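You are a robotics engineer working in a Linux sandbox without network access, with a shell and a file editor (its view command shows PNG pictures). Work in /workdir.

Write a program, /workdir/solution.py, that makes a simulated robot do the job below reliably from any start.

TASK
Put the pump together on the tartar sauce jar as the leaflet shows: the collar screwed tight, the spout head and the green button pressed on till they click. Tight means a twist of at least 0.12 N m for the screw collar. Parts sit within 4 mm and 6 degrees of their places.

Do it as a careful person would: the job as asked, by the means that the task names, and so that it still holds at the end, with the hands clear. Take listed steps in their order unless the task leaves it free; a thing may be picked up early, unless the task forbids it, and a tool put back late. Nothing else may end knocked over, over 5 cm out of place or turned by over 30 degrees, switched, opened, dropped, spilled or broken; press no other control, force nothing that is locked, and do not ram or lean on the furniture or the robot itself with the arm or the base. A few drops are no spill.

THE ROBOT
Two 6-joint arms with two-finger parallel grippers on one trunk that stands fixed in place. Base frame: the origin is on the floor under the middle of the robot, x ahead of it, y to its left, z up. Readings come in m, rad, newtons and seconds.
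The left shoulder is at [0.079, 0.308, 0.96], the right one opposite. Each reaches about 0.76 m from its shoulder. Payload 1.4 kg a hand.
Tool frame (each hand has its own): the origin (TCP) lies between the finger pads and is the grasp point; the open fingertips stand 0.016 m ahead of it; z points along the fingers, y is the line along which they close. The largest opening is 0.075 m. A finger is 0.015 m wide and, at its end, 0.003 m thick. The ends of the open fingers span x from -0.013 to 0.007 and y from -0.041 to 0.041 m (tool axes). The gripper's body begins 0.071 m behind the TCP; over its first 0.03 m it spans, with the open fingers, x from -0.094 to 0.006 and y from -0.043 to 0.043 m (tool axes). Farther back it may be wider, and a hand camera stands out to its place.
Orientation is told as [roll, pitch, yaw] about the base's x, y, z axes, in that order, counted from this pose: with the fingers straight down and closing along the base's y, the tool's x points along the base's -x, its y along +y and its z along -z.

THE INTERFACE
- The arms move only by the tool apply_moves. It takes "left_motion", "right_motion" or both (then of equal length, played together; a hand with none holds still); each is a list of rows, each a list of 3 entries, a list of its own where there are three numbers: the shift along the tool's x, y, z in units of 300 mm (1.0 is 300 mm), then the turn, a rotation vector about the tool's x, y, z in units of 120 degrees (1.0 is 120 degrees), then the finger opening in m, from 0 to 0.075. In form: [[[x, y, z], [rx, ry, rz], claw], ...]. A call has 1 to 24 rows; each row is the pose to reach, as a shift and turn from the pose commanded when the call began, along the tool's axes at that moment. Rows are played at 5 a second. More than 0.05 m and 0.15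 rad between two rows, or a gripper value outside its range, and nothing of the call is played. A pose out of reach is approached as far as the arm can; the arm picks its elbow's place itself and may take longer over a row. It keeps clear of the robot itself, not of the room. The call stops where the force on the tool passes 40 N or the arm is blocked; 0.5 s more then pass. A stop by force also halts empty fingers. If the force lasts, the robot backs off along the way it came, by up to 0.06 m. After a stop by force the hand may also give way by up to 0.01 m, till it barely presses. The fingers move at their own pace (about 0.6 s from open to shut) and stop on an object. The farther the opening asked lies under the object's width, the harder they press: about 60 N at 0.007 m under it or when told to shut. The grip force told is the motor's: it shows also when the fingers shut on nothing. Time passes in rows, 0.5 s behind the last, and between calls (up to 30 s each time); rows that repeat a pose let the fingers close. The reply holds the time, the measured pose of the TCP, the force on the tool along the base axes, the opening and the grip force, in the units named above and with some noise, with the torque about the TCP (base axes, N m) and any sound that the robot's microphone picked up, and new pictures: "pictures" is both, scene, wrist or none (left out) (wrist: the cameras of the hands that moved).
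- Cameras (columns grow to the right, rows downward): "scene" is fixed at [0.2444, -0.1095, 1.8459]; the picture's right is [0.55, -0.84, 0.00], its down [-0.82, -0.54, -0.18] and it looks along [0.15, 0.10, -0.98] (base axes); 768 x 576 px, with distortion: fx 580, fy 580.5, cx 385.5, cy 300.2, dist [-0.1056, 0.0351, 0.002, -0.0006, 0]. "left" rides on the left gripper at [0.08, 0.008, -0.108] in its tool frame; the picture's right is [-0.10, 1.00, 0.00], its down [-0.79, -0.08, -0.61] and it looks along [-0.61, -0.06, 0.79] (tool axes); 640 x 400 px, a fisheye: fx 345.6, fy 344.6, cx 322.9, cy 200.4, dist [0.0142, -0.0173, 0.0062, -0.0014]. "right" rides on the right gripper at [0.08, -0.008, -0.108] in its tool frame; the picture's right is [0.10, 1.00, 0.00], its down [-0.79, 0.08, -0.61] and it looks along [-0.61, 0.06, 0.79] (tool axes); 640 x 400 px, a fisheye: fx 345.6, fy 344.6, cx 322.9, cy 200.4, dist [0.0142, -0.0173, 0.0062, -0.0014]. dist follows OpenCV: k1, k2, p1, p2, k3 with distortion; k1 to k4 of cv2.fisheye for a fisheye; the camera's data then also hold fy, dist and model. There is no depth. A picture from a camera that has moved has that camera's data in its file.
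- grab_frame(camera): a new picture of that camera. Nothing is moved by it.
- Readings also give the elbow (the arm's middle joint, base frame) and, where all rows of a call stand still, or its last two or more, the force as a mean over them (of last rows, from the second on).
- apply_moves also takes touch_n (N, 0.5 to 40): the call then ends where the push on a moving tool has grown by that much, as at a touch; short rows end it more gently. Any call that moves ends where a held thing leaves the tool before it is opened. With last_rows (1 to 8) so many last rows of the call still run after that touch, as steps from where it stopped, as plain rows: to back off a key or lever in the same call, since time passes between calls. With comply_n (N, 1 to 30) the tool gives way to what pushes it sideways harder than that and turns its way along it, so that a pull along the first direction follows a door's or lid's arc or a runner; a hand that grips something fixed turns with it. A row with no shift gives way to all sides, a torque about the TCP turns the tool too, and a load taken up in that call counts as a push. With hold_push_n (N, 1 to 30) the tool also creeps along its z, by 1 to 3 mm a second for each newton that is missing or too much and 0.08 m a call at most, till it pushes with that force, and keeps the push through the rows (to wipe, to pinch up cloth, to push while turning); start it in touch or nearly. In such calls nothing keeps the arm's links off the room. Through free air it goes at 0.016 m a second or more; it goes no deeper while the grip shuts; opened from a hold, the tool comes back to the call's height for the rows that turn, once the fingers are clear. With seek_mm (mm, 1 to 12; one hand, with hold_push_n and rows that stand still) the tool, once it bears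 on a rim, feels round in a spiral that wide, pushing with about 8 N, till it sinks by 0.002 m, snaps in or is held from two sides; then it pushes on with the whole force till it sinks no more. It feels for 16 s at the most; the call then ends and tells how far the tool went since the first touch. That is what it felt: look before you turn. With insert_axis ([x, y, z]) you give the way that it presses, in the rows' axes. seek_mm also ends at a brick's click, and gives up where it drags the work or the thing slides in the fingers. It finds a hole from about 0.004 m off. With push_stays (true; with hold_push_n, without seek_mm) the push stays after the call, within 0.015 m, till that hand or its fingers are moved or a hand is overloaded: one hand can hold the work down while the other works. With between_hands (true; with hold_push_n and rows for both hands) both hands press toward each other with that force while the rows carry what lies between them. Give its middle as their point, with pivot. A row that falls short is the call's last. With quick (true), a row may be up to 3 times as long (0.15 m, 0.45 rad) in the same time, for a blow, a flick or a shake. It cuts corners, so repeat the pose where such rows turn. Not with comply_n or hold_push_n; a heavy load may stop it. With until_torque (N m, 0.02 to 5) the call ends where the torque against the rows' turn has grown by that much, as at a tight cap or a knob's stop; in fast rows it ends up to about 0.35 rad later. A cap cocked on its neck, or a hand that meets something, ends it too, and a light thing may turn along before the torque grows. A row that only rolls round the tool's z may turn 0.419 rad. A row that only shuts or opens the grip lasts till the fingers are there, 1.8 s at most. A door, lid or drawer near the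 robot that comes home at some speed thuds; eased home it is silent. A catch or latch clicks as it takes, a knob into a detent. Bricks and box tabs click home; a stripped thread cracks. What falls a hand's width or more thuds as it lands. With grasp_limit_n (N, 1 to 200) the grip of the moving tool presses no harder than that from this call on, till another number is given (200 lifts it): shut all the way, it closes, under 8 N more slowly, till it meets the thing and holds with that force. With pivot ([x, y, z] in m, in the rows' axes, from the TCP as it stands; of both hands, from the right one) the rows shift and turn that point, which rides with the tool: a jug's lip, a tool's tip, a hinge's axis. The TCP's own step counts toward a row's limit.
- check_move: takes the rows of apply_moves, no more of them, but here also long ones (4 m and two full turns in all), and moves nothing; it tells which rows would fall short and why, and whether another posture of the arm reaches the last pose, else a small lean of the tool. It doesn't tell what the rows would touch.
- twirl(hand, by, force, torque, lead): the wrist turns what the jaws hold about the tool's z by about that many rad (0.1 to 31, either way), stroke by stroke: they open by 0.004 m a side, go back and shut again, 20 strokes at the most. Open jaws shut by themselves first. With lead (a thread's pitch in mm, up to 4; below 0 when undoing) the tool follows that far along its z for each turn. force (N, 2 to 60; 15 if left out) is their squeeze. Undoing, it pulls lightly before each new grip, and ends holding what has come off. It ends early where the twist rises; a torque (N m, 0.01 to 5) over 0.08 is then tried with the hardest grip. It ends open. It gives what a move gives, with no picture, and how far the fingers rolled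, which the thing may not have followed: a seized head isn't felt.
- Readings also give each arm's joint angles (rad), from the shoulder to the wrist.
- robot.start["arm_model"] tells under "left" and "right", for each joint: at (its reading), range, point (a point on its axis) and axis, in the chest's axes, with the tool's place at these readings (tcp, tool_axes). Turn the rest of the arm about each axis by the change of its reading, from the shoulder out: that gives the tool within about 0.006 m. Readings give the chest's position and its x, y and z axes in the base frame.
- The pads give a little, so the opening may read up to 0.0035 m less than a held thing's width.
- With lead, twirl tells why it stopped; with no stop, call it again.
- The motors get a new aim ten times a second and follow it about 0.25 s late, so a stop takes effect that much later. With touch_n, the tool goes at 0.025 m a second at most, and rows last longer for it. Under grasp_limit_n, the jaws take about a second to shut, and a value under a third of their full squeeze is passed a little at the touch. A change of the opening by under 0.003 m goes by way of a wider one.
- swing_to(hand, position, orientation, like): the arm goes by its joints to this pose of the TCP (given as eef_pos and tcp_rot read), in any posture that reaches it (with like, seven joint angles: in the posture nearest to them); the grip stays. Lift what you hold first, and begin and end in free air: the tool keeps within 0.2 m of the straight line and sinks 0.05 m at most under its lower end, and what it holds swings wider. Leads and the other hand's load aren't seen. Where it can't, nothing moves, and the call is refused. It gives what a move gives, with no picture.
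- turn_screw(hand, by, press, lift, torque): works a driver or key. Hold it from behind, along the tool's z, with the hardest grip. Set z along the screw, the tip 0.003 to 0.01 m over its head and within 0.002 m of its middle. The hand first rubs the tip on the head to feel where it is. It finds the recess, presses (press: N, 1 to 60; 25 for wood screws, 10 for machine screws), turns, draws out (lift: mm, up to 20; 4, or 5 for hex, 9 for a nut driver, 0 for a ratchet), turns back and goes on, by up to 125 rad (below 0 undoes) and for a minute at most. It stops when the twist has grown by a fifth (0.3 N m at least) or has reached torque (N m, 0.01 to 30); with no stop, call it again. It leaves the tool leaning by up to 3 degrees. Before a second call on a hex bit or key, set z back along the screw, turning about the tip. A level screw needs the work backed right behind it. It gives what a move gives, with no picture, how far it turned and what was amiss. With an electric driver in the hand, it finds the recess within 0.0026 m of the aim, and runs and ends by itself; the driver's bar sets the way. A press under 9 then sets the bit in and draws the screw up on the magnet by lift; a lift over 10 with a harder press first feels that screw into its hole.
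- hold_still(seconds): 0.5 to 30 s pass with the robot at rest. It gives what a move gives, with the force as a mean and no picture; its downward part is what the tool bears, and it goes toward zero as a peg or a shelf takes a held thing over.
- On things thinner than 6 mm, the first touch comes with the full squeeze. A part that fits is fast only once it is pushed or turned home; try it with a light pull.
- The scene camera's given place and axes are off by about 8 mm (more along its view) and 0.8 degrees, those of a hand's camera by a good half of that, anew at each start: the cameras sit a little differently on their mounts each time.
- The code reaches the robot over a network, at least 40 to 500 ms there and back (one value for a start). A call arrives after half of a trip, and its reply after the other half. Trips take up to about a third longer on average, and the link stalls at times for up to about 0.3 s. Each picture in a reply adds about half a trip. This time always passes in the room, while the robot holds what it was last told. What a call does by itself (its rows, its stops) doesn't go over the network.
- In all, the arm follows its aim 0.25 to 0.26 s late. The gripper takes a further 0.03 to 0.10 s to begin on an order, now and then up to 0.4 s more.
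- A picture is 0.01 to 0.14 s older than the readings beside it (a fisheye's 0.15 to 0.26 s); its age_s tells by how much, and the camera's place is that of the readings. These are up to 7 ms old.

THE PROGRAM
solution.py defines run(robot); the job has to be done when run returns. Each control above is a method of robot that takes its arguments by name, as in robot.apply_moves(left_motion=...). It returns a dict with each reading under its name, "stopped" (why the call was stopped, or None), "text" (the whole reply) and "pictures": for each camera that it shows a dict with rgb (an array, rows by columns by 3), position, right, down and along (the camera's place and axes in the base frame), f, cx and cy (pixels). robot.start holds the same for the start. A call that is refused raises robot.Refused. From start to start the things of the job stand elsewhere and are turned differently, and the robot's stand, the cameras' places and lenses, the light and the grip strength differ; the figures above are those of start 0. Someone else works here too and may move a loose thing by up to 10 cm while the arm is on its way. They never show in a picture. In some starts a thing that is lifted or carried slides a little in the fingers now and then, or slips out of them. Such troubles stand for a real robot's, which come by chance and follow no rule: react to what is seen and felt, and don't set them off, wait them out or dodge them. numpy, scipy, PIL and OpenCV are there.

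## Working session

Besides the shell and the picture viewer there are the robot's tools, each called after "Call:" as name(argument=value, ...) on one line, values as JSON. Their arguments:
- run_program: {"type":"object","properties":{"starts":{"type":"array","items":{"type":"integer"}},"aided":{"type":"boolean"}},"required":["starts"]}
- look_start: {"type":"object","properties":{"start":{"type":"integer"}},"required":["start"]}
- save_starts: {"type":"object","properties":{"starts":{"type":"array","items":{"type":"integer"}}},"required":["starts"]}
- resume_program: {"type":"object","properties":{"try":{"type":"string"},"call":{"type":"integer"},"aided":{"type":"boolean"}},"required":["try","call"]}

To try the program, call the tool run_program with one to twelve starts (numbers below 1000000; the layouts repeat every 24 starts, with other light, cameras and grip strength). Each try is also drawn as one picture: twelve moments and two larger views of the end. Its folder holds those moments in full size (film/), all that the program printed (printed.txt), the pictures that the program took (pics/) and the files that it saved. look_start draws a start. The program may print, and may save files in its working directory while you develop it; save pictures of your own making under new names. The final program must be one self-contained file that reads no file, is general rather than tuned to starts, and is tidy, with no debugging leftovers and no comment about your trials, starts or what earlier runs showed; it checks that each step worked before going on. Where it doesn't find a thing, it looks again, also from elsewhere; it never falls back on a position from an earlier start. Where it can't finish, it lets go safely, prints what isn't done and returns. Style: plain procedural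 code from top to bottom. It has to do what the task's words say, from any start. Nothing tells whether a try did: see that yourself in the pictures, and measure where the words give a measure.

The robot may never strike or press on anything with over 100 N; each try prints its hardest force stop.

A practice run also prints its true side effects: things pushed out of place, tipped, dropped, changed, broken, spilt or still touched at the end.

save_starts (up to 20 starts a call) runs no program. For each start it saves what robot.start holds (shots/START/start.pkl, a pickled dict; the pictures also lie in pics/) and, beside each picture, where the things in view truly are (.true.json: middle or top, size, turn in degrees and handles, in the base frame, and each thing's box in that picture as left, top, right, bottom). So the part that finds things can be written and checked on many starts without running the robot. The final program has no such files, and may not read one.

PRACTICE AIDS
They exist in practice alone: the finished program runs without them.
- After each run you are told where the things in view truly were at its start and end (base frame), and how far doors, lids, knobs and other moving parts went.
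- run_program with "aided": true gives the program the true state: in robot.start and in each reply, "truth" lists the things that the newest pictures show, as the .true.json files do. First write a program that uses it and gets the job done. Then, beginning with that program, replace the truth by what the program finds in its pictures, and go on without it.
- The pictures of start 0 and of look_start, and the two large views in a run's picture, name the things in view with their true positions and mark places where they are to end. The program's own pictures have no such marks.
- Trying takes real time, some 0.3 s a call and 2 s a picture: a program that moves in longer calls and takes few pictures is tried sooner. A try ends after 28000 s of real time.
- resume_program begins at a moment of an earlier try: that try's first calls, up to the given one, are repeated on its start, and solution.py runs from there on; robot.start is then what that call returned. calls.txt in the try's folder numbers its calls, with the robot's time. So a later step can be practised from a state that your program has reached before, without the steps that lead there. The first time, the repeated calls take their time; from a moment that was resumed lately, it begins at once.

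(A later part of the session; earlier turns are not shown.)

```bash
cd /workdir; ls src dev | head -100; wc -l src/*; cat src/70_mount.py src/80_run.py
```

```text
dev:
a1.py
a2.py
a3.py
a4.py
a5.py
a6.py
a7.py
a8.py
a9.py
b1.py
b2.py
b3.py
b4.py
body.pkl
build.sh
cam.py
col.py
core.py
data.py
dbg.py
dims.py
ed.py
edge.py
explore1.py
explore2.py
explore3.py
f1.py
f2.py
fine.py
fingers.py
fingers2.py
fitcal.py
found
g1.py
g2.py
guard.pkl
k1.py
kin.py
lag.py
lay.py
ld.py
leaf.py
lg.py
mkworld.py
mock.py
n.sh
nud.py
ov.py
sfm.py
sheet.py
shots.py
sp.py
t1.py
t2.py
t3.py
t53.py
t_e1.py
t_e2.py
t_e3.py
t_e4.py
t_e5.py
t_e6.py
t_e7.py
t_e8.py
t_j.py
t_job.py
t_m1.py
t_plan.py
t_survey.py
tau.py
tr.py
vc.py
vw.py

src:
10_base.py
20_arm.py
25_shapes.py
30_cam.py
35_fit.py
40_move.py
45_find.py
50_plan.py
55_search.py
60_act.py
65_jar.py
70_mount.py
80_run.py
   101 src/10_base.py
   252 src/20_arm.py
   127 src/25_shapes.py
   287 src/30_cam.py
   117 src/35_fit.py
   255 src/40_move.py
   259 src/45_find.py
   118 src/50_plan.py
    66 src/55_search.py
   136 src/60_act.py
   106 src/65_jar.py
   287 src/70_mount.py
    87 src/80_run.py
  2198 total
# ---------------------------------------------------------------- setting parts in

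# For each part: what it goes on or into, the height of the mouth there, how high up the part it meets that,
# how high over the table it is let go, and how far off it may be sideways.
MOUNTS = {"lid": ("jar", .124, 0, .118, .001), "barrel": ("lid", .0343, .005, .0345, .001), "ball": ("barrel", .134, 0, .168, .002),
          "spring": ("barrel", .134, 0, .123, .0009), "plunger": ("barrel", .134, 0, .125, .0008), "collar": ("plunger", .1043, .022, .152, .0008),
          "ring": ("plunger", .1043, 0, .172, .0007), "spout": ("plunger", .1043, 0, .221, .0007), "button": ("spout", .0385, 0, .251, .0007)}
# How loosely each part sits: sideways, in height, in lean and in yaw.
LOOSENESS = {"jar": (.0007, .0003, .001, .004), "lid": (.0007, .0004, .002, .005), "barrel": (.0005, .0004, .004, 0), "plunger": (.0005, .001, .03, 0),
             "collar": (.0005, .001, .01, 0), "ring": (.0005, .001, .02, 0), "spout": (.0007, .0007, .02, .03), "button": (.0007, .0007, .02, 0)}
PRINTED = .02
PITCH, THREAD = .003, .0094
TIGHT = .3


def label_side(world):
    """Which of the jar's sides bears the label; sides that haven't shown yet are looked at."""
    jar = named(world, "jar")
    for tries in range(9):
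        prints = np.array([np.median(seen) if seen else np.nan for seen in jar["print"]])
        unseen = np.flatnonzero(np.isnan(prints))
        if (prints > PRINTED).any() or not len(unseen):
            return np.nanargmax(prints)
        if len(unseen) == 1:
            return unseen[0]
        outward = yaw_of(jar["pose"][1]) + (unseen[tries // 2 % len(unseen)] - 1) * np.pi / 2
        arm = list(world["arms"].values())[tries % 2]
        park(world, other_arm(world, arm))
        if watch(world, arm, spot(jar["pose"], .07) + heading(outward) * .06, outward + np.pi, slopes=(.6, .4, .8), distances=(.18, .22, .28)):
            read_label(world, look(world, arm))
    raise Setback("the jar's label can't be seen")


def seat_pose(world, kind):
    """Where a part is to be when it is let go."""
    jar, parts = named(world, "jar"), pump(world)
    axis = jar if kind == "lid" else named(world, "lid" if kind == "barrel" else "barrel")
    tops = [thing["pose"][0][2] + SHAPES[thing["kind"]][0]["high"] - TABLE for thing in parts if kind == "ring" and thing["kind"] in ("collar", "ring")]
    height = max(tops) - .0005 if tops else MOUNTS[kind][3]
    yaw = yaw_of(jar["pose"][1]) + (label_side(world) * np.pi / 2 if kind == "spout" else 0)
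    return np.r_[spot(axis["pose"], .12 * (axis["kind"] == "barrel"))[:2], TABLE + height], turn(yaw * UP)


def mouth_pose(world, thing):
    """Where a part is when it just meets what it goes on or into, turned as near to its present yaw as it may be."""
    base, height, lead = MOUNTS[thing["kind"]][:3]
    yaw, period = yaw_of(thing["pose"][1]), GRIPS[thing["kind"]][2]
    if period:
        yaw += wrap(yaw_of(seat_pose(world, thing["kind"])[1]) - yaw, period)
    return spot(named(world, base)["pose"], height) - UP * lead, turn(yaw * UP)


def rise_for(world, thing):
    """How far over its seat a part is clear of the pump."""
    return mouth_pose(world, thing)[0][2] + MOUNTS[thing["kind"]][2] + .022 - seat_pose(world, thing["kind"])[0][2]


def fetch(world, thing):
    """Has a hand take a part so that it can set it in; where no grip is good for both, the part is first stood elsewhere."""
    kind, arms, things = thing["kind"], list(world["arms"].values()), lying(world, thing)
    onward = [place_costs(arm, kind, seat_pose(world, kind), rise_for(world, thing), things) for arm in arms]
    for shifts in range(3):
        picks = [pick_costs(arm, thing, things) for arm in arms]
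        cost, arm, grip = best_grip(world, kind, np.add(picks, onward))
        shift = plan_shift(world, thing, picks, things, onward) if cost > AWKWARD and shifts < 2 else (np.inf,)
        note("FETCH", kind, cost, arm["name"], "shift", shift[0])  #DBG
        if not shift[0] < cost - 1:
            break
        take(world, shift[1], thing, shift[2])
        set_down(world, shift[1], shift[3])
    if not np.isfinite(cost):
        raise Setback(f"there is no way to take the {kind} to its place")
    take(world, arm, thing, grip)
    return arm


def measure(world, arm, thing, looseness, anew):
    """Fits a part and the pump to new views from both hands; anew, it reckons with the pump having shifted."""
    views, parts = look(world, arm, other_arm(world, arm)), [other for other in pump(world) if other is not thing]
    freedoms = [freedom(*np.repeat(LOOSENESS[other["kind"]], (2, 1, 2, 1))) * (1 if anew else .25) for other in parts]
    before = [t["pose"] for t in [thing] + parts + views]  #DBG
    fit([thing] + parts, [looseness] + freedoms, views, lying(world, thing, *parts), .007 * anew, [slack * (1 if anew else .6) for slack in view_slack(views)])
    adopt(world, views)
    if arm["held"]:
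        thing["grasp"] = compose(invert(tool_pose(arm)), thing["pose"])
    note("measure", *[f'{t.get("kind", t.get("name"))} {t.get("score", 0):.2f}/{t.get("seen", 0)} {pose_error(t["pose"], b) * 1e3}' for t, b in zip([thing] + parts + views, before)])  #DBG
    for view in views: view["fitted"] = [dict(t) for t in world["things"]]  #DBG
    tell(world)  #DBG
    if np.average([other["score"] for other in parts], weights=[other["seen"] + 1 for other in parts]) < LEAST_SCORE:
        lose(named(world, "jar"), "the jar isn't where it was")
    if anew:
        read_label(world, views)


def line_up(world, arm):
    """Brings the held part to where a short dip takes it into the mouth. Returns its height over that."""
    thing = arm["held"]
    kind, marker = thing["kind"], (UP * MOUNTS[thing["kind"]][2], np.eye(3))
    within = np.array([MOUNTS[kind][4], .002, .03, .02 if GRIPS[kind][2] else .3])
    for count in range(7):
        measure(world, arm, thing, grasp_freedom(arm) * (kind != "ball") * (.4 if count else 1), count == 0)
        mouth = mouth_pose(world, thing)
        height = thing["pose"][0][2] - mouth[0][2]
        goal = over(arm, hold_pose(arm, mouth), np.clip(height, .0035, .0055))
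        error = pose_error(compose(compose(goal, thing["grasp"]), marker), compose(thing["pose"], marker))
        note("line up", kind, count, error * 1e3, "height", height * 1e3)  #DBG
        if misfit(error, within) < 1 + .1 * count or count == 6:
            return height
        if height > .012:
            go_straight(world, arm, over(arm, hold_pose(arm, mouth), .008), .008)
        settle(world, arm, goal, compose(thing["grasp"], marker)[0], within * .8)


def press(world, arm):
    """Presses the held part straight down, harder and harder till it clicks."""
    thing, clicks = arm["held"], world["clicks"]
    set_fingers(world, arm, 0, grasp_limit_n=60)
    park(world, other_arm(world, arm))
    start = tool_pose(arm)
    for force in (5, 9, 14, 19, 24, 29, 33, 37):
        q = solve(arm, raised(start, tool_pose(arm)[0][2] - start[0][2]), arm["q"])[0]
        aim = q - force * point_jacobian(arm, thing["pose"][0])[2] / JOINT_STIFFNESS
        reply = command(world, {arm["name"]: [(arm["aim"] + aim) / 2, aim, aim]})
        note("  press", force, pose_error(tool_pose(arm), start) * 1e3, "F", arm["force"], reply[arm["name"] + "_ft_torque"], arm["gap"])  #DBG
        if world["clicks"] > clicks or reply["stopped"]:
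            break
    command(world, {arm["name"]: list(np.linspace(arm["aim"], arm["q"], 4)[1:])})
    note("  unloaded", pose_error(tool_pose(arm), start) * 1e3, "F", arm["force"], "height", (thing["pose"][0][2] - TABLE) * 1e3)  #DBG


def enter(world, arm):
    """Takes the held part over the pump and dips it in, or presses it on; where it rests on a rim, it is lifted and lined up again."""
    thing, watcher, clicks = arm["held"], other_arm(world, arm), world["clicks"]
    kind, rise = thing["kind"], rise_for(world, thing)
    hover(world, arm, hold_pose(arm, plan_place(world, arm, seat_pose(world, kind), rise)), rise)
    for count in range(4):
        if (not count or parked(watcher)) and not watch(world, watcher, mouth_pose(world, thing)[0] + UP * .005, drop=rise + .01):
            raise Setback("the other hand's camera has no view of the work")
        height = line_up(world, arm)
        mouth = mouth_pose(world, thing)
        probe = min(mouth[0][2] - seat_pose(world, kind)[0][2], .012)
        if kind == "ball":
            return
        dip(world, arm, height + probe + .002)
        note("dipped", kind, pose_error(thing["pose"], mouth) * 1e3, "F", arm["force"])  #DBG
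        if kind in ("spout", "button"):
            measure(world, arm, thing, grasp_freedom(arm) * .4, False)  #DBG
            note("  depth", pose_error(thing["pose"], mouth_pose(world, thing)) * 1e3, "height", (thing["pose"][0][2] - TABLE) * 1e3)  #DBG
            if world["clicks"] == clicks:
                press(world, arm)
            if world["clicks"] > clicks:
                return
            watch(world, watcher, mouth[0], drop=.01); measure(world, arm, thing, grasp_freedom(arm), True)  #DBG
            note("  NO CLICK depth", pose_error(thing["pose"], mouth_pose(world, thing)) * 1e3, "height", (thing["pose"][0][2] - TABLE) * 1e3)  #DBG
            if mouth[0][2] - thing["pose"][0][2] > .005: return  #DBG
        elif mouth[0][2] - thing["pose"][0][2] > .55 * probe:
            return
        go_straight(world, arm, hold_pose(arm, raised(mouth, .007)), .004, free=False)
    raise Setback(f"the {kind} doesn't go in")


def wobble(world, arm, goal, lean):
    """Leads the held part round in a cone about the mouth while it presses lightly toward goal, which levers a caught edge off the rim."""
    base, height = MOUNTS[arm["held"]["kind"]][:2]
    pivot = spot(named(world, base)["pose"], height)
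    leans = heading(np.arange(15) * np.pi / 5) * lean * np.r_[.5, np.ones(12), .5, 0][:, None]
    go_along(world, arm, list(solve(arm, hold_pose(arm, compose((pivot, turn(leans)), (goal[0] - pivot, goal[1]))), arm["q"])[0]), free=False)


def lower(world, arm):
    """Slides the held part down to its seat, in short steps at first; where it catches, it is wobbled free."""
    thing, step, lean = arm["held"], .008, .05
    seat = seat_pose(world, thing["kind"])[0], mouth_pose(world, thing)[1]
    for _ in range(14):
        height, lag = thing["pose"][0][2] - seat[0][2], arm["lag"].copy()
        if height < .008:
            if thing["kind"] != "spring":
                dip(world, arm, max(height, 0) + .003)
            note("touched", thing["kind"], pose_error(thing["pose"], seat) * 1e3, "F", arm["force"])  #DBG
            return
        goal = raised(seat, max(height - step, .003))
        go_straight(world, arm, hold_pose(arm, goal), .005)
        error, step = pose_error(thing["pose"], goal), min(2 * step, .025)
        note("  lowered", thing["kind"], height * 1e3, error * 1e3, "F", arm["force"], (arm["aim"] - arm["q"]) * 1e3)  #DBG
        if error[2] > .0045 and goal[0][2] + error[2] - seat[0][2] > .008:
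            if lean > .1:
                break
            arm["lag"] = lag
            wobble(world, arm, raised(goal, error[2] - .006), lean)
            note("  WOBBLED", lean, pose_error(thing["pose"], raised(goal, error[2])) * 1e3, "F", arm["force"])  #DBG
            step, lean = .008, lean + .015
    raise Setback(f"the {thing['kind']} doesn't slide down")


def check_seat(world, arm, thing, sunk=0.0):
    """Looks whether a part that has been let go sits as it should."""
    kind = thing["kind"]
    thing["pose"] = seat_pose(world, kind)[0] - UP * sunk, mouth_pose(world, thing)[1]
    if parked(other_arm(world, arm)):
        watch(world, other_arm(world, arm), middle_of(thing))
    measure(world, arm, thing, freedom(.001, .001, .003, .03, .03, .03 * (kind in UNROUND)), True)
    error = pose_error(thing["pose"], (seat_pose(world, kind)[0] - UP * sunk, mouth_pose(world, thing)[1]))
    note("SEAT", kind, thing["score"], error * 1e3, "height", (thing["pose"][0][2] - TABLE) * 1e3)  #DBG
    if thing["score"] < LEAST_SCORE:
        lose(thing, f"the {kind} isn't at its place")
    if misfit(error, np.array([.005, .006, .09, .15])) > 1:
        raise Setback(f"the {kind} doesn't sit right")
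    thing["seated"] = True


def peek(world, arm):
    """A view straight down into the barrel."""
    target = spot(named(world, "barrel")["pose"], .134)
    for arm in (arm, other_arm(world, arm)):
        if watch(world, arm, target, np.arctan2(*(target - arm["points"][0])[1::-1]), slopes=(1.57,), distances=(.18, .2, .23)):
            views = look(world, arm)
            views[0]["fitted"] = [dict(t) for t in world["things"]]; note("PEEK", len(world["shots"]) - 1)  #DBG
            return views
        park(world, arm)


def mount(world, kind):
    """Sets a part of the kind in."""
    locate(world, "jar")
    arm = fetch(world, locate(world, kind))
    thing = arm["held"]
    checkpoint(world, kind + "_taken")  #DBG
    enter(world, arm)
    if kind not in ("spout", "button"):
        lower(world, arm)
    if kind in ("ball", "spring"):
        forget(world, thing)
    let_go(world, arm)
    if kind not in ("ball", "spring"):
        check_seat(world, arm, thing)
    if kind in ("barrel", "ball", "spring"): peek(world, arm); tell(world, "ball", "spring")  #DBG


def screw_path(arm, axis, start, angles):
    """The joint angles that take the tool from start down the thread, clockwise by each of the angles."""
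    angles = np.reshape(angles, (-1, 1))
    return list(solve(arm, compose((axis - UP * PITCH * angles / 2 / np.pi, turn(-angles * UP)), (start[0] - axis, start[1])))[0])


def holds_twist(world, arm, axis):
    """Twists the gripped collar on by small steps, and tells whether it stands up to the twist that makes it tight."""
    for _ in range(8):
        step = screw_path(arm, axis, tool_pose(arm), .025)[0] - solve(arm, tool_pose(arm), arm["q"])[0]
        twist = command(world, {arm["name"]: [arm["aim"] + step] * 3})[arm["name"] + "_ft_torque"][2]
        note("  twist", twist, yaw_of(tool_pose(arm)[1]) * 1e3, arm["force"])  #DBG
        if twist > TIGHT:
            break
    command(world, {arm["name"]: [arm["q"]] * 2})
    return twist > TIGHT


def tighten(world):
    """Screws the collar on, stroke by stroke, till the twist tells that it is tight."""
    collar, arms = named(world, "collar"), list(world["arms"].values())
    collar["pose"] = collar["pose"][0], np.eye(3)
    costs = [ease(arm, compose(collar["pose"], grips("collar")), (0, .02), WIDE - .004, lying(world)) + grip_costs("collar") for arm in arms]
    above = [ease(arm, compose(collar["pose"], grips("collar")), (lift_height(collar),), WIDE, lying(world)) for arm in arms]
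    cost, arm, grip = best_grip(world, "collar", np.max([np.roll(costs, steps, 1) for steps in range(7)], 0) + .3 * np.array(above))
    if not np.isfinite(cost):
        raise Setback("the collar can't be reached to turn it")
    park(world, other_arm(world, arm))
    reach_for(world, arm, collar, grip, WIDE)
    axis, tight = collar["pose"][0], False
    start = compose((axis, np.eye(3)), grip)
    for stroke in range(18):
        set_fingers(world, arm, 0, grasp_limit_n=15)
        if not .045 < arm["gap"] < .056:
            raise Setback("the fingers missed the collar")
        held = tool_pose(arm)
        reply = follow(world, {arm["name"]: screw_path(arm, axis, raised(held, -.001), np.linspace(0, np.pi / 2, 14)[1:])}, free=False, until_torque=.2)
        turned = -turn_vector(tool_pose(arm)[1] @ held[1].T)[2]
        note("stroke", stroke, turned, "from", pose_error(held, start) * 1e3, "F", arm["force"], reply[arm["name"] + "_ft_torque"], arm["gap"])  #DBG
        tight = reply["stopped"] and holds_twist(world, arm, axis)
        set_fingers(world, arm, WIDE)
        if tight:
            break
        start = raised(start, -PITCH * turned / 2 / np.pi)
        go_along(world, arm, screw_path(arm, axis, start, np.linspace(turned, 0, int(turned / .13) + 2)[1:]))
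    draw_up(world, arm, .05)
    check_seat(world, arm, collar, THREAD)
    if not tight:
        raise Setback("the collar doesn't get tight")

# ---------------------------------------------------------------- the job

ATTEMPTS = 6
PARTS = ["lid", "barrel", "ball", "spring", "plunger", "collar", "ring", "ring", "spout", "button"]


def look_over(world):
    """Calibrates the arms and finds what there is on the table."""
    scene = new_view(world, "scene", world["robot"].start["pictures"]["scene"])
    for arm in world["arms"].values():
        swing(world, arm, solve(arm, (np.array([.3, .42 * arm["side"], 1.0]), tool_axes(0., .1)))[0])
    views = look_round(world)
    register(world, [scene], .01)
    survey(world, views + [scene])
    if any(thing["kind"] == "jar" for thing in world["things"]):
        read_label(world, views + [scene])


def find_the_rest(world):
    """Searches for the things that haven't shown yet."""
    for kind in ["jar"] + PARTS:
        if sum(thing["kind"] == kind for thing in world["things"]) < max(PARTS.count(kind), 1):
            search(world, kind)


def recover(world):
    """Gets back to where a step can begin: the hands clear and empty, and all things' places known."""
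    for arm in world["arms"].values():
        set_fingers(world, arm, arm["opening"] if arm["held"] else max(arm["opening"], min(arm["gap"] + .016, WIDE)))
        check_hold(arm)
        if not parked(arm):
            draw_up(world, arm, .04)
    for thing in [thing for thing in world["things"] if thing.get("lost")]:
        search(world, thing["kind"], thing)
    for arm in world["arms"].values():
        if arm["held"]:
            put_aside(world, arm)


def persist(world, step, *arguments):
    """Does a step, and after a setback does it again."""
    for attempt in range(ATTEMPTS):
        try:
            if attempt:
                recover(world)
            for arm in world["arms"].values():
                if arm["astray"] and step is not look_over:
                    park(world, arm)
                    swing(world, arm, rest_angles(arm))
            return step(world, *arguments)
        except (Setback, world["robot"].Refused) as trouble:
            print(f"Setback: {trouble}.")
            note("SETBACK", trouble)  #DBG
    raise Setback("it went wrong each time")


def stand_back(world):
    """Leaves the hands empty and clear of the work, as far as can be."""
    for arm in world["arms"].values():
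        for step in (put_aside, let_go, park):
            try:
                if arm["held"] or step is park:
                    step(world, arm)
            except (Setback, world["robot"].Refused) as trouble:
                print(f"Setback: {trouble}.")


def run(robot):
    robot = Counted(robot)  #DBG
    world = new_world(robot)
    steps = [("looking the table over", look_over), ("finding all parts", find_the_rest), ("drawing the jar near", bring_jar)]
    for kind in PARTS:
        steps.append((f"setting the {kind} in", mount, kind))
        if kind == "collar":
            steps.append(("screwing the collar tight", tighten))
    try:
        while steps:
            persist(world, *steps[0][1:])
            checkpoint(world, steps[0][0].replace(" ", "_"))  #DBG
            steps.pop(0)
        print("The pump is together.")
    except Setback:
        print("Not done: " + ", ".join(step[0] for step in steps) + ".")
    finally:
        dump_shots(world)  #DBG
        stand_back(world)
```

```bash
cd /workdir; cat src/10_base.py src/20_arm.py; cat dev/ed.py dev/build.sh dev/t_job.py
```

```text
"""Puts the sauce pump together on the jar, as the leaflet shows.

The arms first calibrate themselves on the grain of the table and find the parts. The jar is
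drawn to where both arms work well, and each part is then gripped, lined up under both hand
cameras, set in and checked. Lengths are in m, angles in rad, poses are (position, axes).
"""
import re
from contextlib import suppress

import cv2
import numpy as np
from scipy.ndimage import map_coordinates
from scipy.spatial import ConvexHull, cKDTree
from scipy.spatial.transform import Rotation

TABLE = 0.74
UP = np.array([0.0, 0.0, 1.0])
FINGERS_DOWN = np.diag([-1.0, 1.0, -1.0])
WIDE = 0.075
CUBE = np.array([[x, y, z] for x in (-1, 1) for y in (-1, 1) for z in (-1, 1)])


class Setback(Exception):
    """A step that didn't go as meant; it may be tried again after a new look."""


# ---------------------------------------------------------------- geometry

def turn(vector):
    """Rotation matrices of rotation vectors."""
    vector = np.asarray(vector, float)
    return Rotation.from_rotvec(vector.reshape(-1, 3)).as_matrix().reshape(vector.shape[:-1] + (3, 3))


def turn_vector(matrix):
    """Rotation vectors of rotation matrices."""
    return Rotation.from_matrix(matrix.reshape(-1, 3, 3)).as_rotvec().reshape(matrix.shape[:-1])


def apply(matrix, vector):
    return np.einsum("...ij,...j->...i", matrix, vector)


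def back(matrix):
    return np.swapaxes(matrix, -1, -2)


def norm(vector):
    return np.linalg.norm(vector, axis=-1)


def unit(vector):
    return vector / (norm(vector)[..., None] + 1e-12)


def wrap(angle, period=2 * np.pi):
    return (angle + period / 2) % period - period / 2


def heading(yaw):
    return np.stack([np.cos(yaw), np.sin(yaw), 0 * yaw], -1)


def tool_axes(yaw, tilt):
    """Fingers down, then leaned forward by tilt toward the heading yaw."""
    return turn(np.multiply.outer(yaw, UP)) @ turn(np.multiply.outer(tilt, [0, -1, 0])) @ FINGERS_DOWN


def pose_error(goal, pose):
    return np.concatenate([goal[0] - pose[0], turn_vector(goal[1] @ back(pose[1]))], -1)


def compose(outer, inner):
    return outer[0] + apply(outer[1], inner[0]), outer[1] @ inner[1]


def invert(pose):
    return -apply(back(pose[1]), pose[0]), back(pose[1])


def raised(pose, height):
    return pose[0] + np.multiply.outer(height, UP), pose[1]


def spot(pose, height):
    """The point at that height on a thing's own axis."""
    return pose[0] + pose[1][..., 2] * height


def yaw_of(axes):
    return np.arctan2(axes[..., 1, 0], axes[..., 0, 0])


def lean_of(axes):
    return np.arccos(np.clip(axes[..., 2, 2], -1, 1))


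def nudge(pose, change):
    return pose[0] + change[..., :3], turn(change[..., 3:]) @ pose[1]


# ---------------------------------------------------------------- the arms

JOINTS = [0, 1, 3, 4, 5, 6]
# What parts the true tool from the one that is read: the tool's seat (shift, turn), the joints'
# zeros, their sag under the arm's weight, their play, and the shift of the arm's foot.
ERROR_GUESS = np.array([0] * 12 + [0, -.01, -.02, -.04, -.04, 0] + [.0035, .0006, 0, .0006, .002, .002] + [0] * 3)
ERROR_SPREAD = np.array([.006] * 3 + [.04] * 3 + [.012, .02, .025, .03, .025, .01]
                        + [1e-5, .006, .015, .03, .03, 1e-5] + [.0005] * 6 + [.0015] * 3)
# How far each joint trails its command when it has turned down and up.
FRICTION_LAG = np.array([[-.006, -.018, -.015, -.016, -.011, -.011], [.006, .023, .012, .013, .011, .011]])
# The least step that friction lets each joint make, how far off it may come to rest, and its stiffness in N m a rad.
JOINT_JUMP = np.array([.002, .007, .015, .007, .003, .006])
JOINT_SCATTER = np.array([.003, .003, .005, .0035, .0015, .004])
JOINT_STIFFNESS = np.array([80, 80, 80, 13, 10, 10])
# With its elbow bent by less than this, the arm no longer follows its commands steadily.
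LEAST_ELBOW = .5
JOINT_CHOICES = (np.arange(64)[:, None] >> np.arange(6)) & 1
SAME = np.zeros(3), np.eye(3)


def new_arm(start, name):
    model, chest = start["arm_model"][name], np.array(start["chest position"])
    side = 1 if name == "left" else -1
    camera_axes = np.array([[-.0976 * side, .9952, 0], [-.787, -.0772 * side, -.6121], [-.6092, -.0597 * side, .7908]])
    arm = dict(name=name, side=side, zero=np.array(model["at"])[JOINTS], range=np.array(model["range"])[JOINTS],
               points=np.array(model["point"])[JOINTS] + chest, axes=unit(np.array(model["axis"])[JOINTS]),
               tool=(np.array(model["tcp"]) + chest, turn(turn_vector(np.array(model["tool_axes"]).T))),
               camera=(np.array([.08, .0085 * side, -.1083]), turn(turn_vector(camera_axes.T))),
               errors=ERROR_GUESS.copy(), fix=SAME, lag=FRICTION_LAG.copy(), opening=WIDE, held=None, astray=True)
    arm["q"] = arm["aim"] = arm["zero"].copy()
    arm["play"] = np.zeros(6)
    return arm


def chain(arm, q):
    """The tool's pose as it is read at joint angles q, its Jacobian, and a point on each joint's axis."""
    q = np.asarray(q, float)
    turns = turn(arm["axes"] * (q - arm["zero"])[..., None])
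    pose = np.zeros(q.shape[:-1] + (3,)), np.broadcast_to(np.eye(3), q.shape[:-1] + (3, 3))
    axes, points = [], []
    for j, (axis, point) in enumerate(zip(arm["axes"], arm["points"])):
        axes.append(pose[1] @ axis)
        points.append(pose[0] + pose[1] @ point)
        pose = compose(pose, (point - turns[..., j, :, :] @ point, turns[..., j, :, :]))
    pose, axes, points = compose(pose, arm["tool"]), np.stack(axes, -2), np.stack(points, -2)
    return pose, back(np.concatenate([np.cross(axes, pose[0][..., None, :] - points), axes], -1)), points


def weight_arms(arm, q):
    """Each joint's lever on the weight of the hand."""
    pose, jacobian, _ = chain(arm, q)
    lever = pose[1] @ [-.044, 0, -.12]
    return jacobian[..., 2, :] + jacobian[..., 3, :] * lever[..., 1:2] - jacobian[..., 4, :] * lever[..., 0:1]


def bend(arm, q, play=0.0):
    """How far the joints truly are from their readings."""
    errors = arm["errors"]
    return errors[6:12] + errors[12:18] * weight_arms(arm, q) - errors[18:24] * play


def tool_seat(arm):
    """The true tool in the axes of the one that is read, with the fix that the last look found for this posture."""
    return compose((arm["errors"][:3], turn(arm["errors"][3:6])), arm["fix"])


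def true_pose(arm, q, play=0.0):
    position, axes = compose(chain(arm, q + bend(arm, q, play))[0], tool_seat(arm))
    return position + arm["errors"][24:], axes


def tool_pose(arm):
    return true_pose(arm, arm["q"], arm["play"])


def angles_for(arm, goal, q, margin=0.0):
    """Joint angles near q at which the tool is read to be at goal, and whether it gets there."""
    shape, weights = q.shape, np.array([1, 1, 1, .2, .2, .2])
    position, axes, q = goal[0].reshape(-1, 3), np.broadcast_to(goal[1], shape[:-1] + (3, 3)).reshape(-1, 3, 3), q.reshape(-1, 6).copy()
    busy, miss = np.arange(len(q)), np.full(len(q), np.inf)
    for _ in range(25):
        pose, jacobian, _ = chain(arm, q[busy])
        error, jacobian = pose_error((position[busy], axes[busy]), pose) * weights, jacobian * weights[:, None]
        step = np.linalg.solve(back(jacobian) @ jacobian + 5e-5 * np.eye(6), apply(back(jacobian), error)[..., None])[..., 0]
        step *= .35 / np.maximum(np.abs(step).max(-1, keepdims=True), .35)
        q[busy] = np.clip(q[busy] + step, arm["range"][:, 0] + margin, arm["range"][:, 1] - margin)
        gaining = norm(error) < .97 * miss[busy]
        miss[busy] = norm(error)
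        busy = busy[gaining & (miss[busy] > 2e-5)]
        if not len(busy):
            break
    return q.reshape(shape), (miss < 5e-4).reshape(shape[:-1])


def solve(arm, goal, q=None):
    """Joint angles that bring the tool truly to goal, near q if that is given, and whether they do."""
    if q is None:
        away = goal[0] - arm["points"][0]
        q = np.zeros(away.shape[:-1] + (6,)) + [0, .4, 1.7, .6, 1.57, 0]
        q[..., 0] = -arm["side"] * np.arctan2(away[..., 1], away[..., 0])
        q[..., 5] = np.clip(wrap(q[..., 0] + arm["side"] * np.arctan2(-goal[1][..., 0, 1], goal[1][..., 1, 1])), -1.9, 1.9)
    read = compose((goal[0] - arm["errors"][24:], goal[1]), invert(tool_seat(arm)))
    bent, reached = angles_for(arm, read, np.broadcast_to(q, read[0].shape[:-1] + (6,)), .09)
    q = np.clip(bent - bend(arm, bent - arm["errors"][6:12]), arm["range"][:, 0] + .04, arm["range"][:, 1] - .04)
    return q, reached & (q[..., 2] > LEAST_ELBOW)


def take_readings(world, reply):
    world["reply"] = reply
    world["clicks"] += bool(re.search("heard:.*(snap|click)", reply["text"]))
    heard(reply)  #DBG
    for name, arm in world["arms"].items():
        axes = Rotation.from_euler("xyz", reply[name + "_tcp_rot"]).as_matrix() @ FINGERS_DOWN
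        told = np.array(reply[name + "_joint angles"])[JOINTS]
        arm["q"] = angles_for(arm, (np.array(reply[name + "_eef_pos"]), axes), told)[0]
        arm["play"] = np.tanh((arm["aim"] - arm["q"]) / .005)
        arm["gap"] = reply[name + "_gripper_width"]
        arm["force"] = np.array(reply[name + "_force"])
        if arm["held"]:
            arm["held"]["pose"] = compose(tool_pose(arm), arm["held"]["grasp"])
        world.setdefault("log", []).append((name, reply["t"], arm["q"], arm["aim"], arm["force"], np.array(reply[name + "_ft_torque"]), arm["gap"]))  #DBG


def swing(world, arm, q):
    """Goes to q by an absolute command, after which the commanded pose is known again."""
    position, axes = chain(arm, q)[0]
    reply = world["robot"].swing_to(hand=arm["name"], position=position.tolist(),
                                    orientation=Rotation.from_matrix(axes @ FINGERS_DOWN).as_euler("xyz").tolist(),
                                    like=np.insert(q, 2, 0).tolist())
    arm.update(aim=q, astray=False)
    take_readings(world, reply)


def short_rows(arm, aims):
    """The commanded joint angles, with rows put in where a step would be too long for one."""
    rows, last = [], arm["aim"]
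    for aim in aims:
        error = pose_error(chain(arm, aim)[0], chain(arm, last)[0])
        rows += list(np.linspace(last, aim, int(max(norm(error[:3]) / .046, norm(error[3:]) / .14)) + 2)[1:])
        last = aim
    return np.array(rows)


def command(world, aims, **options):
    """Plays rows of commanded joint angles, given by the arm's name. Returns the last reply."""
    aims = {name: short_rows(world["arms"][name], rows) for name, rows in aims.items()}
    count = max(len(rows) for rows in aims.values())
    for first in range(0, count, 24):
        request, played = {key: value for key, value in options.items() if key != "pictures" or first + 24 >= count}, {}
        for name, rows in aims.items():
            arm = world["arms"][name]
            rows = rows[np.minimum(np.arange(first, min(first + 24, count)), len(rows) - 1)]
            shift, axes = compose(invert(chain(arm, arm["aim"])[0]), chain(arm, rows)[0])
            request[name + "_motion"] = [[s, t, arm["opening"]] for s, t in zip((shift / .3).tolist(), (turn_vector(axes) / np.radians(120)).tolist())]
            played[name] = np.vstack([arm["aim"], rows])
        reply = world["robot"].apply_moves(**request)
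        short = re.search(r"(\w+) hand out of reach.*?\(row (\d+): .*?short by ([\d.]+) m", reply["text"])
        for name, rows in played.items():
            last, share = rows[:int(short[2]) + 1][-2:] if short else rows[-2:], 0
            if short and short[1] == name:
                share = min(float(short[3]) / (norm(np.diff(chain(world["arms"][name], last)[0][0], axis=0))[0] + 1e-6), 1)
            world["arms"][name]["aim"] = share * last[0] + (1 - share) * last[1]
        take_readings(world, reply)
        if short:
            note("SHORT", short[0])  #DBG
            world["elbow room"] += .012
            for name in aims:
                world["arms"][name]["astray"] = True
            raise Setback(f"the {short[1]} arm had to keep clear of the robot")
        if reply["stopped"]:
            note("STOPPED", reply["stopped"])  #DBG
            for name in aims:
                world["arms"][name].update(aim=world["arms"][name]["q"], astray=True)
            break
    return reply


def lead(arm, path):
    """Commands that lead each joint along the path by as much as it trails."""
    aims, last, ahead = [], arm["q"], arm["aim"] - arm["q"]
    for q in path:
        moves = np.abs(q - last) > .0015
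        ahead = np.where(moves, np.where(q > last, arm["lag"][1], arm["lag"][0]), ahead)
        last = np.where(moves, q, last)
        aims.append(last + ahead)
    return aims


def follow(world, paths, free=True, **options):
    """Takes the named arms along paths of joint angles; in free air it learns how far they trail."""
    before = {name: world["arms"][name]["aim"] for name in paths}
    reply = command(world, {name: lead(world["arms"][name], path) for name, path in paths.items()}, **options)
    for name in paths if free and not reply["stopped"] else []:
        arm = world["arms"][name]
        trail = arm["aim"] - arm["q"]
        for lag, usual in zip(arm["lag"], FRICTION_LAG):
            seen = (np.abs(arm["aim"] - before[name]) > .001) & (trail * usual > 0)
            lag += seen * .5 * (np.clip(trail / usual, .3, 2.2) * usual - lag)
    return reply


def joint_line(arm, start, end, pace=1.0):
    """Rows from start to end, straight in the joints, that begin and end gently."""
    poses = chain(arm, np.linspace(start, end, 9))[0]
    steps = pose_error((poses[0][1:], poses[1][1:]), (poses[0][:-1], poses[1][:-1]))
    count = int(8 * max(norm(steps[:, :3]).max() / .036, norm(steps[:, 3:]).max() / .11) / pace) + 1
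    speed = np.minimum(np.minimum(np.arange(count + 1) + .5, np.arange(count + 1)[::-1] + .5), 1)
    return list(start + (np.cumsum(speed) / speed.sum())[:, None] * (end - start))


def tool_line(arm, goal, step=.012):
    """Rows that take the tool straight from where it is to goal."""
    start = tool_pose(arm)
    error = pose_error(goal, start)
    count = int(max(norm(error[:3]), norm(error[3:]) / 4) / step) + 1
    return list(solve(arm, nudge(start, np.linspace(0, 1, count + 1)[1:, None] * error), arm["q"])[0])


def point_jacobian(arm, point):
    """How a point that rides with the tool, given in the base frame, follows the joints."""
    jacobian = chain(arm, arm["q"])[1]
    jacobian[:3] += np.cross(jacobian[3:].T, point - tool_pose(arm)[0]).T
    return jacobian


def misfit(error, within):
    """An error of pose as a share of its limits: sideways, in height, in lean and in yaw."""
    return max(np.array([norm(error[:2]), abs(error[2]), norm(error[3:5]), abs(error[5])]) / within)


def settle(world, arm, goal, point, within, tries=8):
    """Nudges the joints till a point that rides with the tool is where it is at goal, within the limits of misfit.

    A joint can't make less than its jump, so each nudge uses only the joints that promise the best result.
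    """
    weights, marker = 1 / np.repeat(within, (2, 1, 2, 1)), (point, np.eye(3))
    for count in range(tries):
        now = compose(tool_pose(arm), marker)
        error, jacobian = pose_error(compose(goal, marker), now), point_jacobian(arm, now[0]) * weights[:, None]
        choices = jacobian * JOINT_CHOICES[:, None]
        steps = np.linalg.solve(back(choices) @ choices + 100 * np.eye(6), (error * weights @ choices)[..., None])[..., 0]
        steps = np.sign(steps) * np.clip(np.abs(steps), JOINT_JUMP, .1) * JOINT_CHOICES
        costs = norm(error * weights - steps @ jacobian.T) ** 2 + JOINT_CHOICES @ (JOINT_SCATTER * norm(jacobian.T)) ** 2 + 100 * norm(steps) ** 2
        if misfit(error, within) < 1 or costs.argmin() == 0:
            break
        before = arm["q"]  #DBG
        if follow(world, {arm["name"]: [arm["q"] + steps[costs.argmin()]] * 2})["stopped"]:
            raise Setback(f"the {arm['name']} hand met something")
        note("    nudge", error * 1e3, "ask", steps[costs.argmin()] * 1e3, "got", (arm["q"] - before) * 1e3)  #DBG
    note("  settled", count, pose_error(compose(goal, marker), compose(tool_pose(arm), marker)) * 1e3)  #DBG


def sub(path, old, new, count=1):
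    path = '/workdir/src/' + path
    s = open(path).read()
    assert s.count(old) >= 1, (path, old)
    assert count != 1 or s.count(old) == 1, ('ambiguous', path, old)
    open(path, 'w').write(s.replace(old, new))
def between(path, first, last, new):
    """Replaces from the start of first up to (not including) last; last=None means the end."""
    path = '/workdir/src/' + path
    s = open(path).read()
    i = s.index(first); k = len(s) if last is None else s.index(last, i + 1)
    open(path, 'w').write(s[:i] + new + s[k:])
#!/bin/bash
# usage: build.sh [test file]   (dev build: core + debug helpers + optional test main)
cd /workdir; cat src/*.py dev/dbg.py > dev/core.py; cat dev/core.py "$@" > solution.py; python3 -m py_compile solution.py
ATTEMPTS = 3
CALL_LIMIT[0] = 520
_run = run
def run(robot):
    watchdog(3300, 1000)
    try: _run(robot)
    except TimeoutError as e: print("TIMEOUT", e)
```

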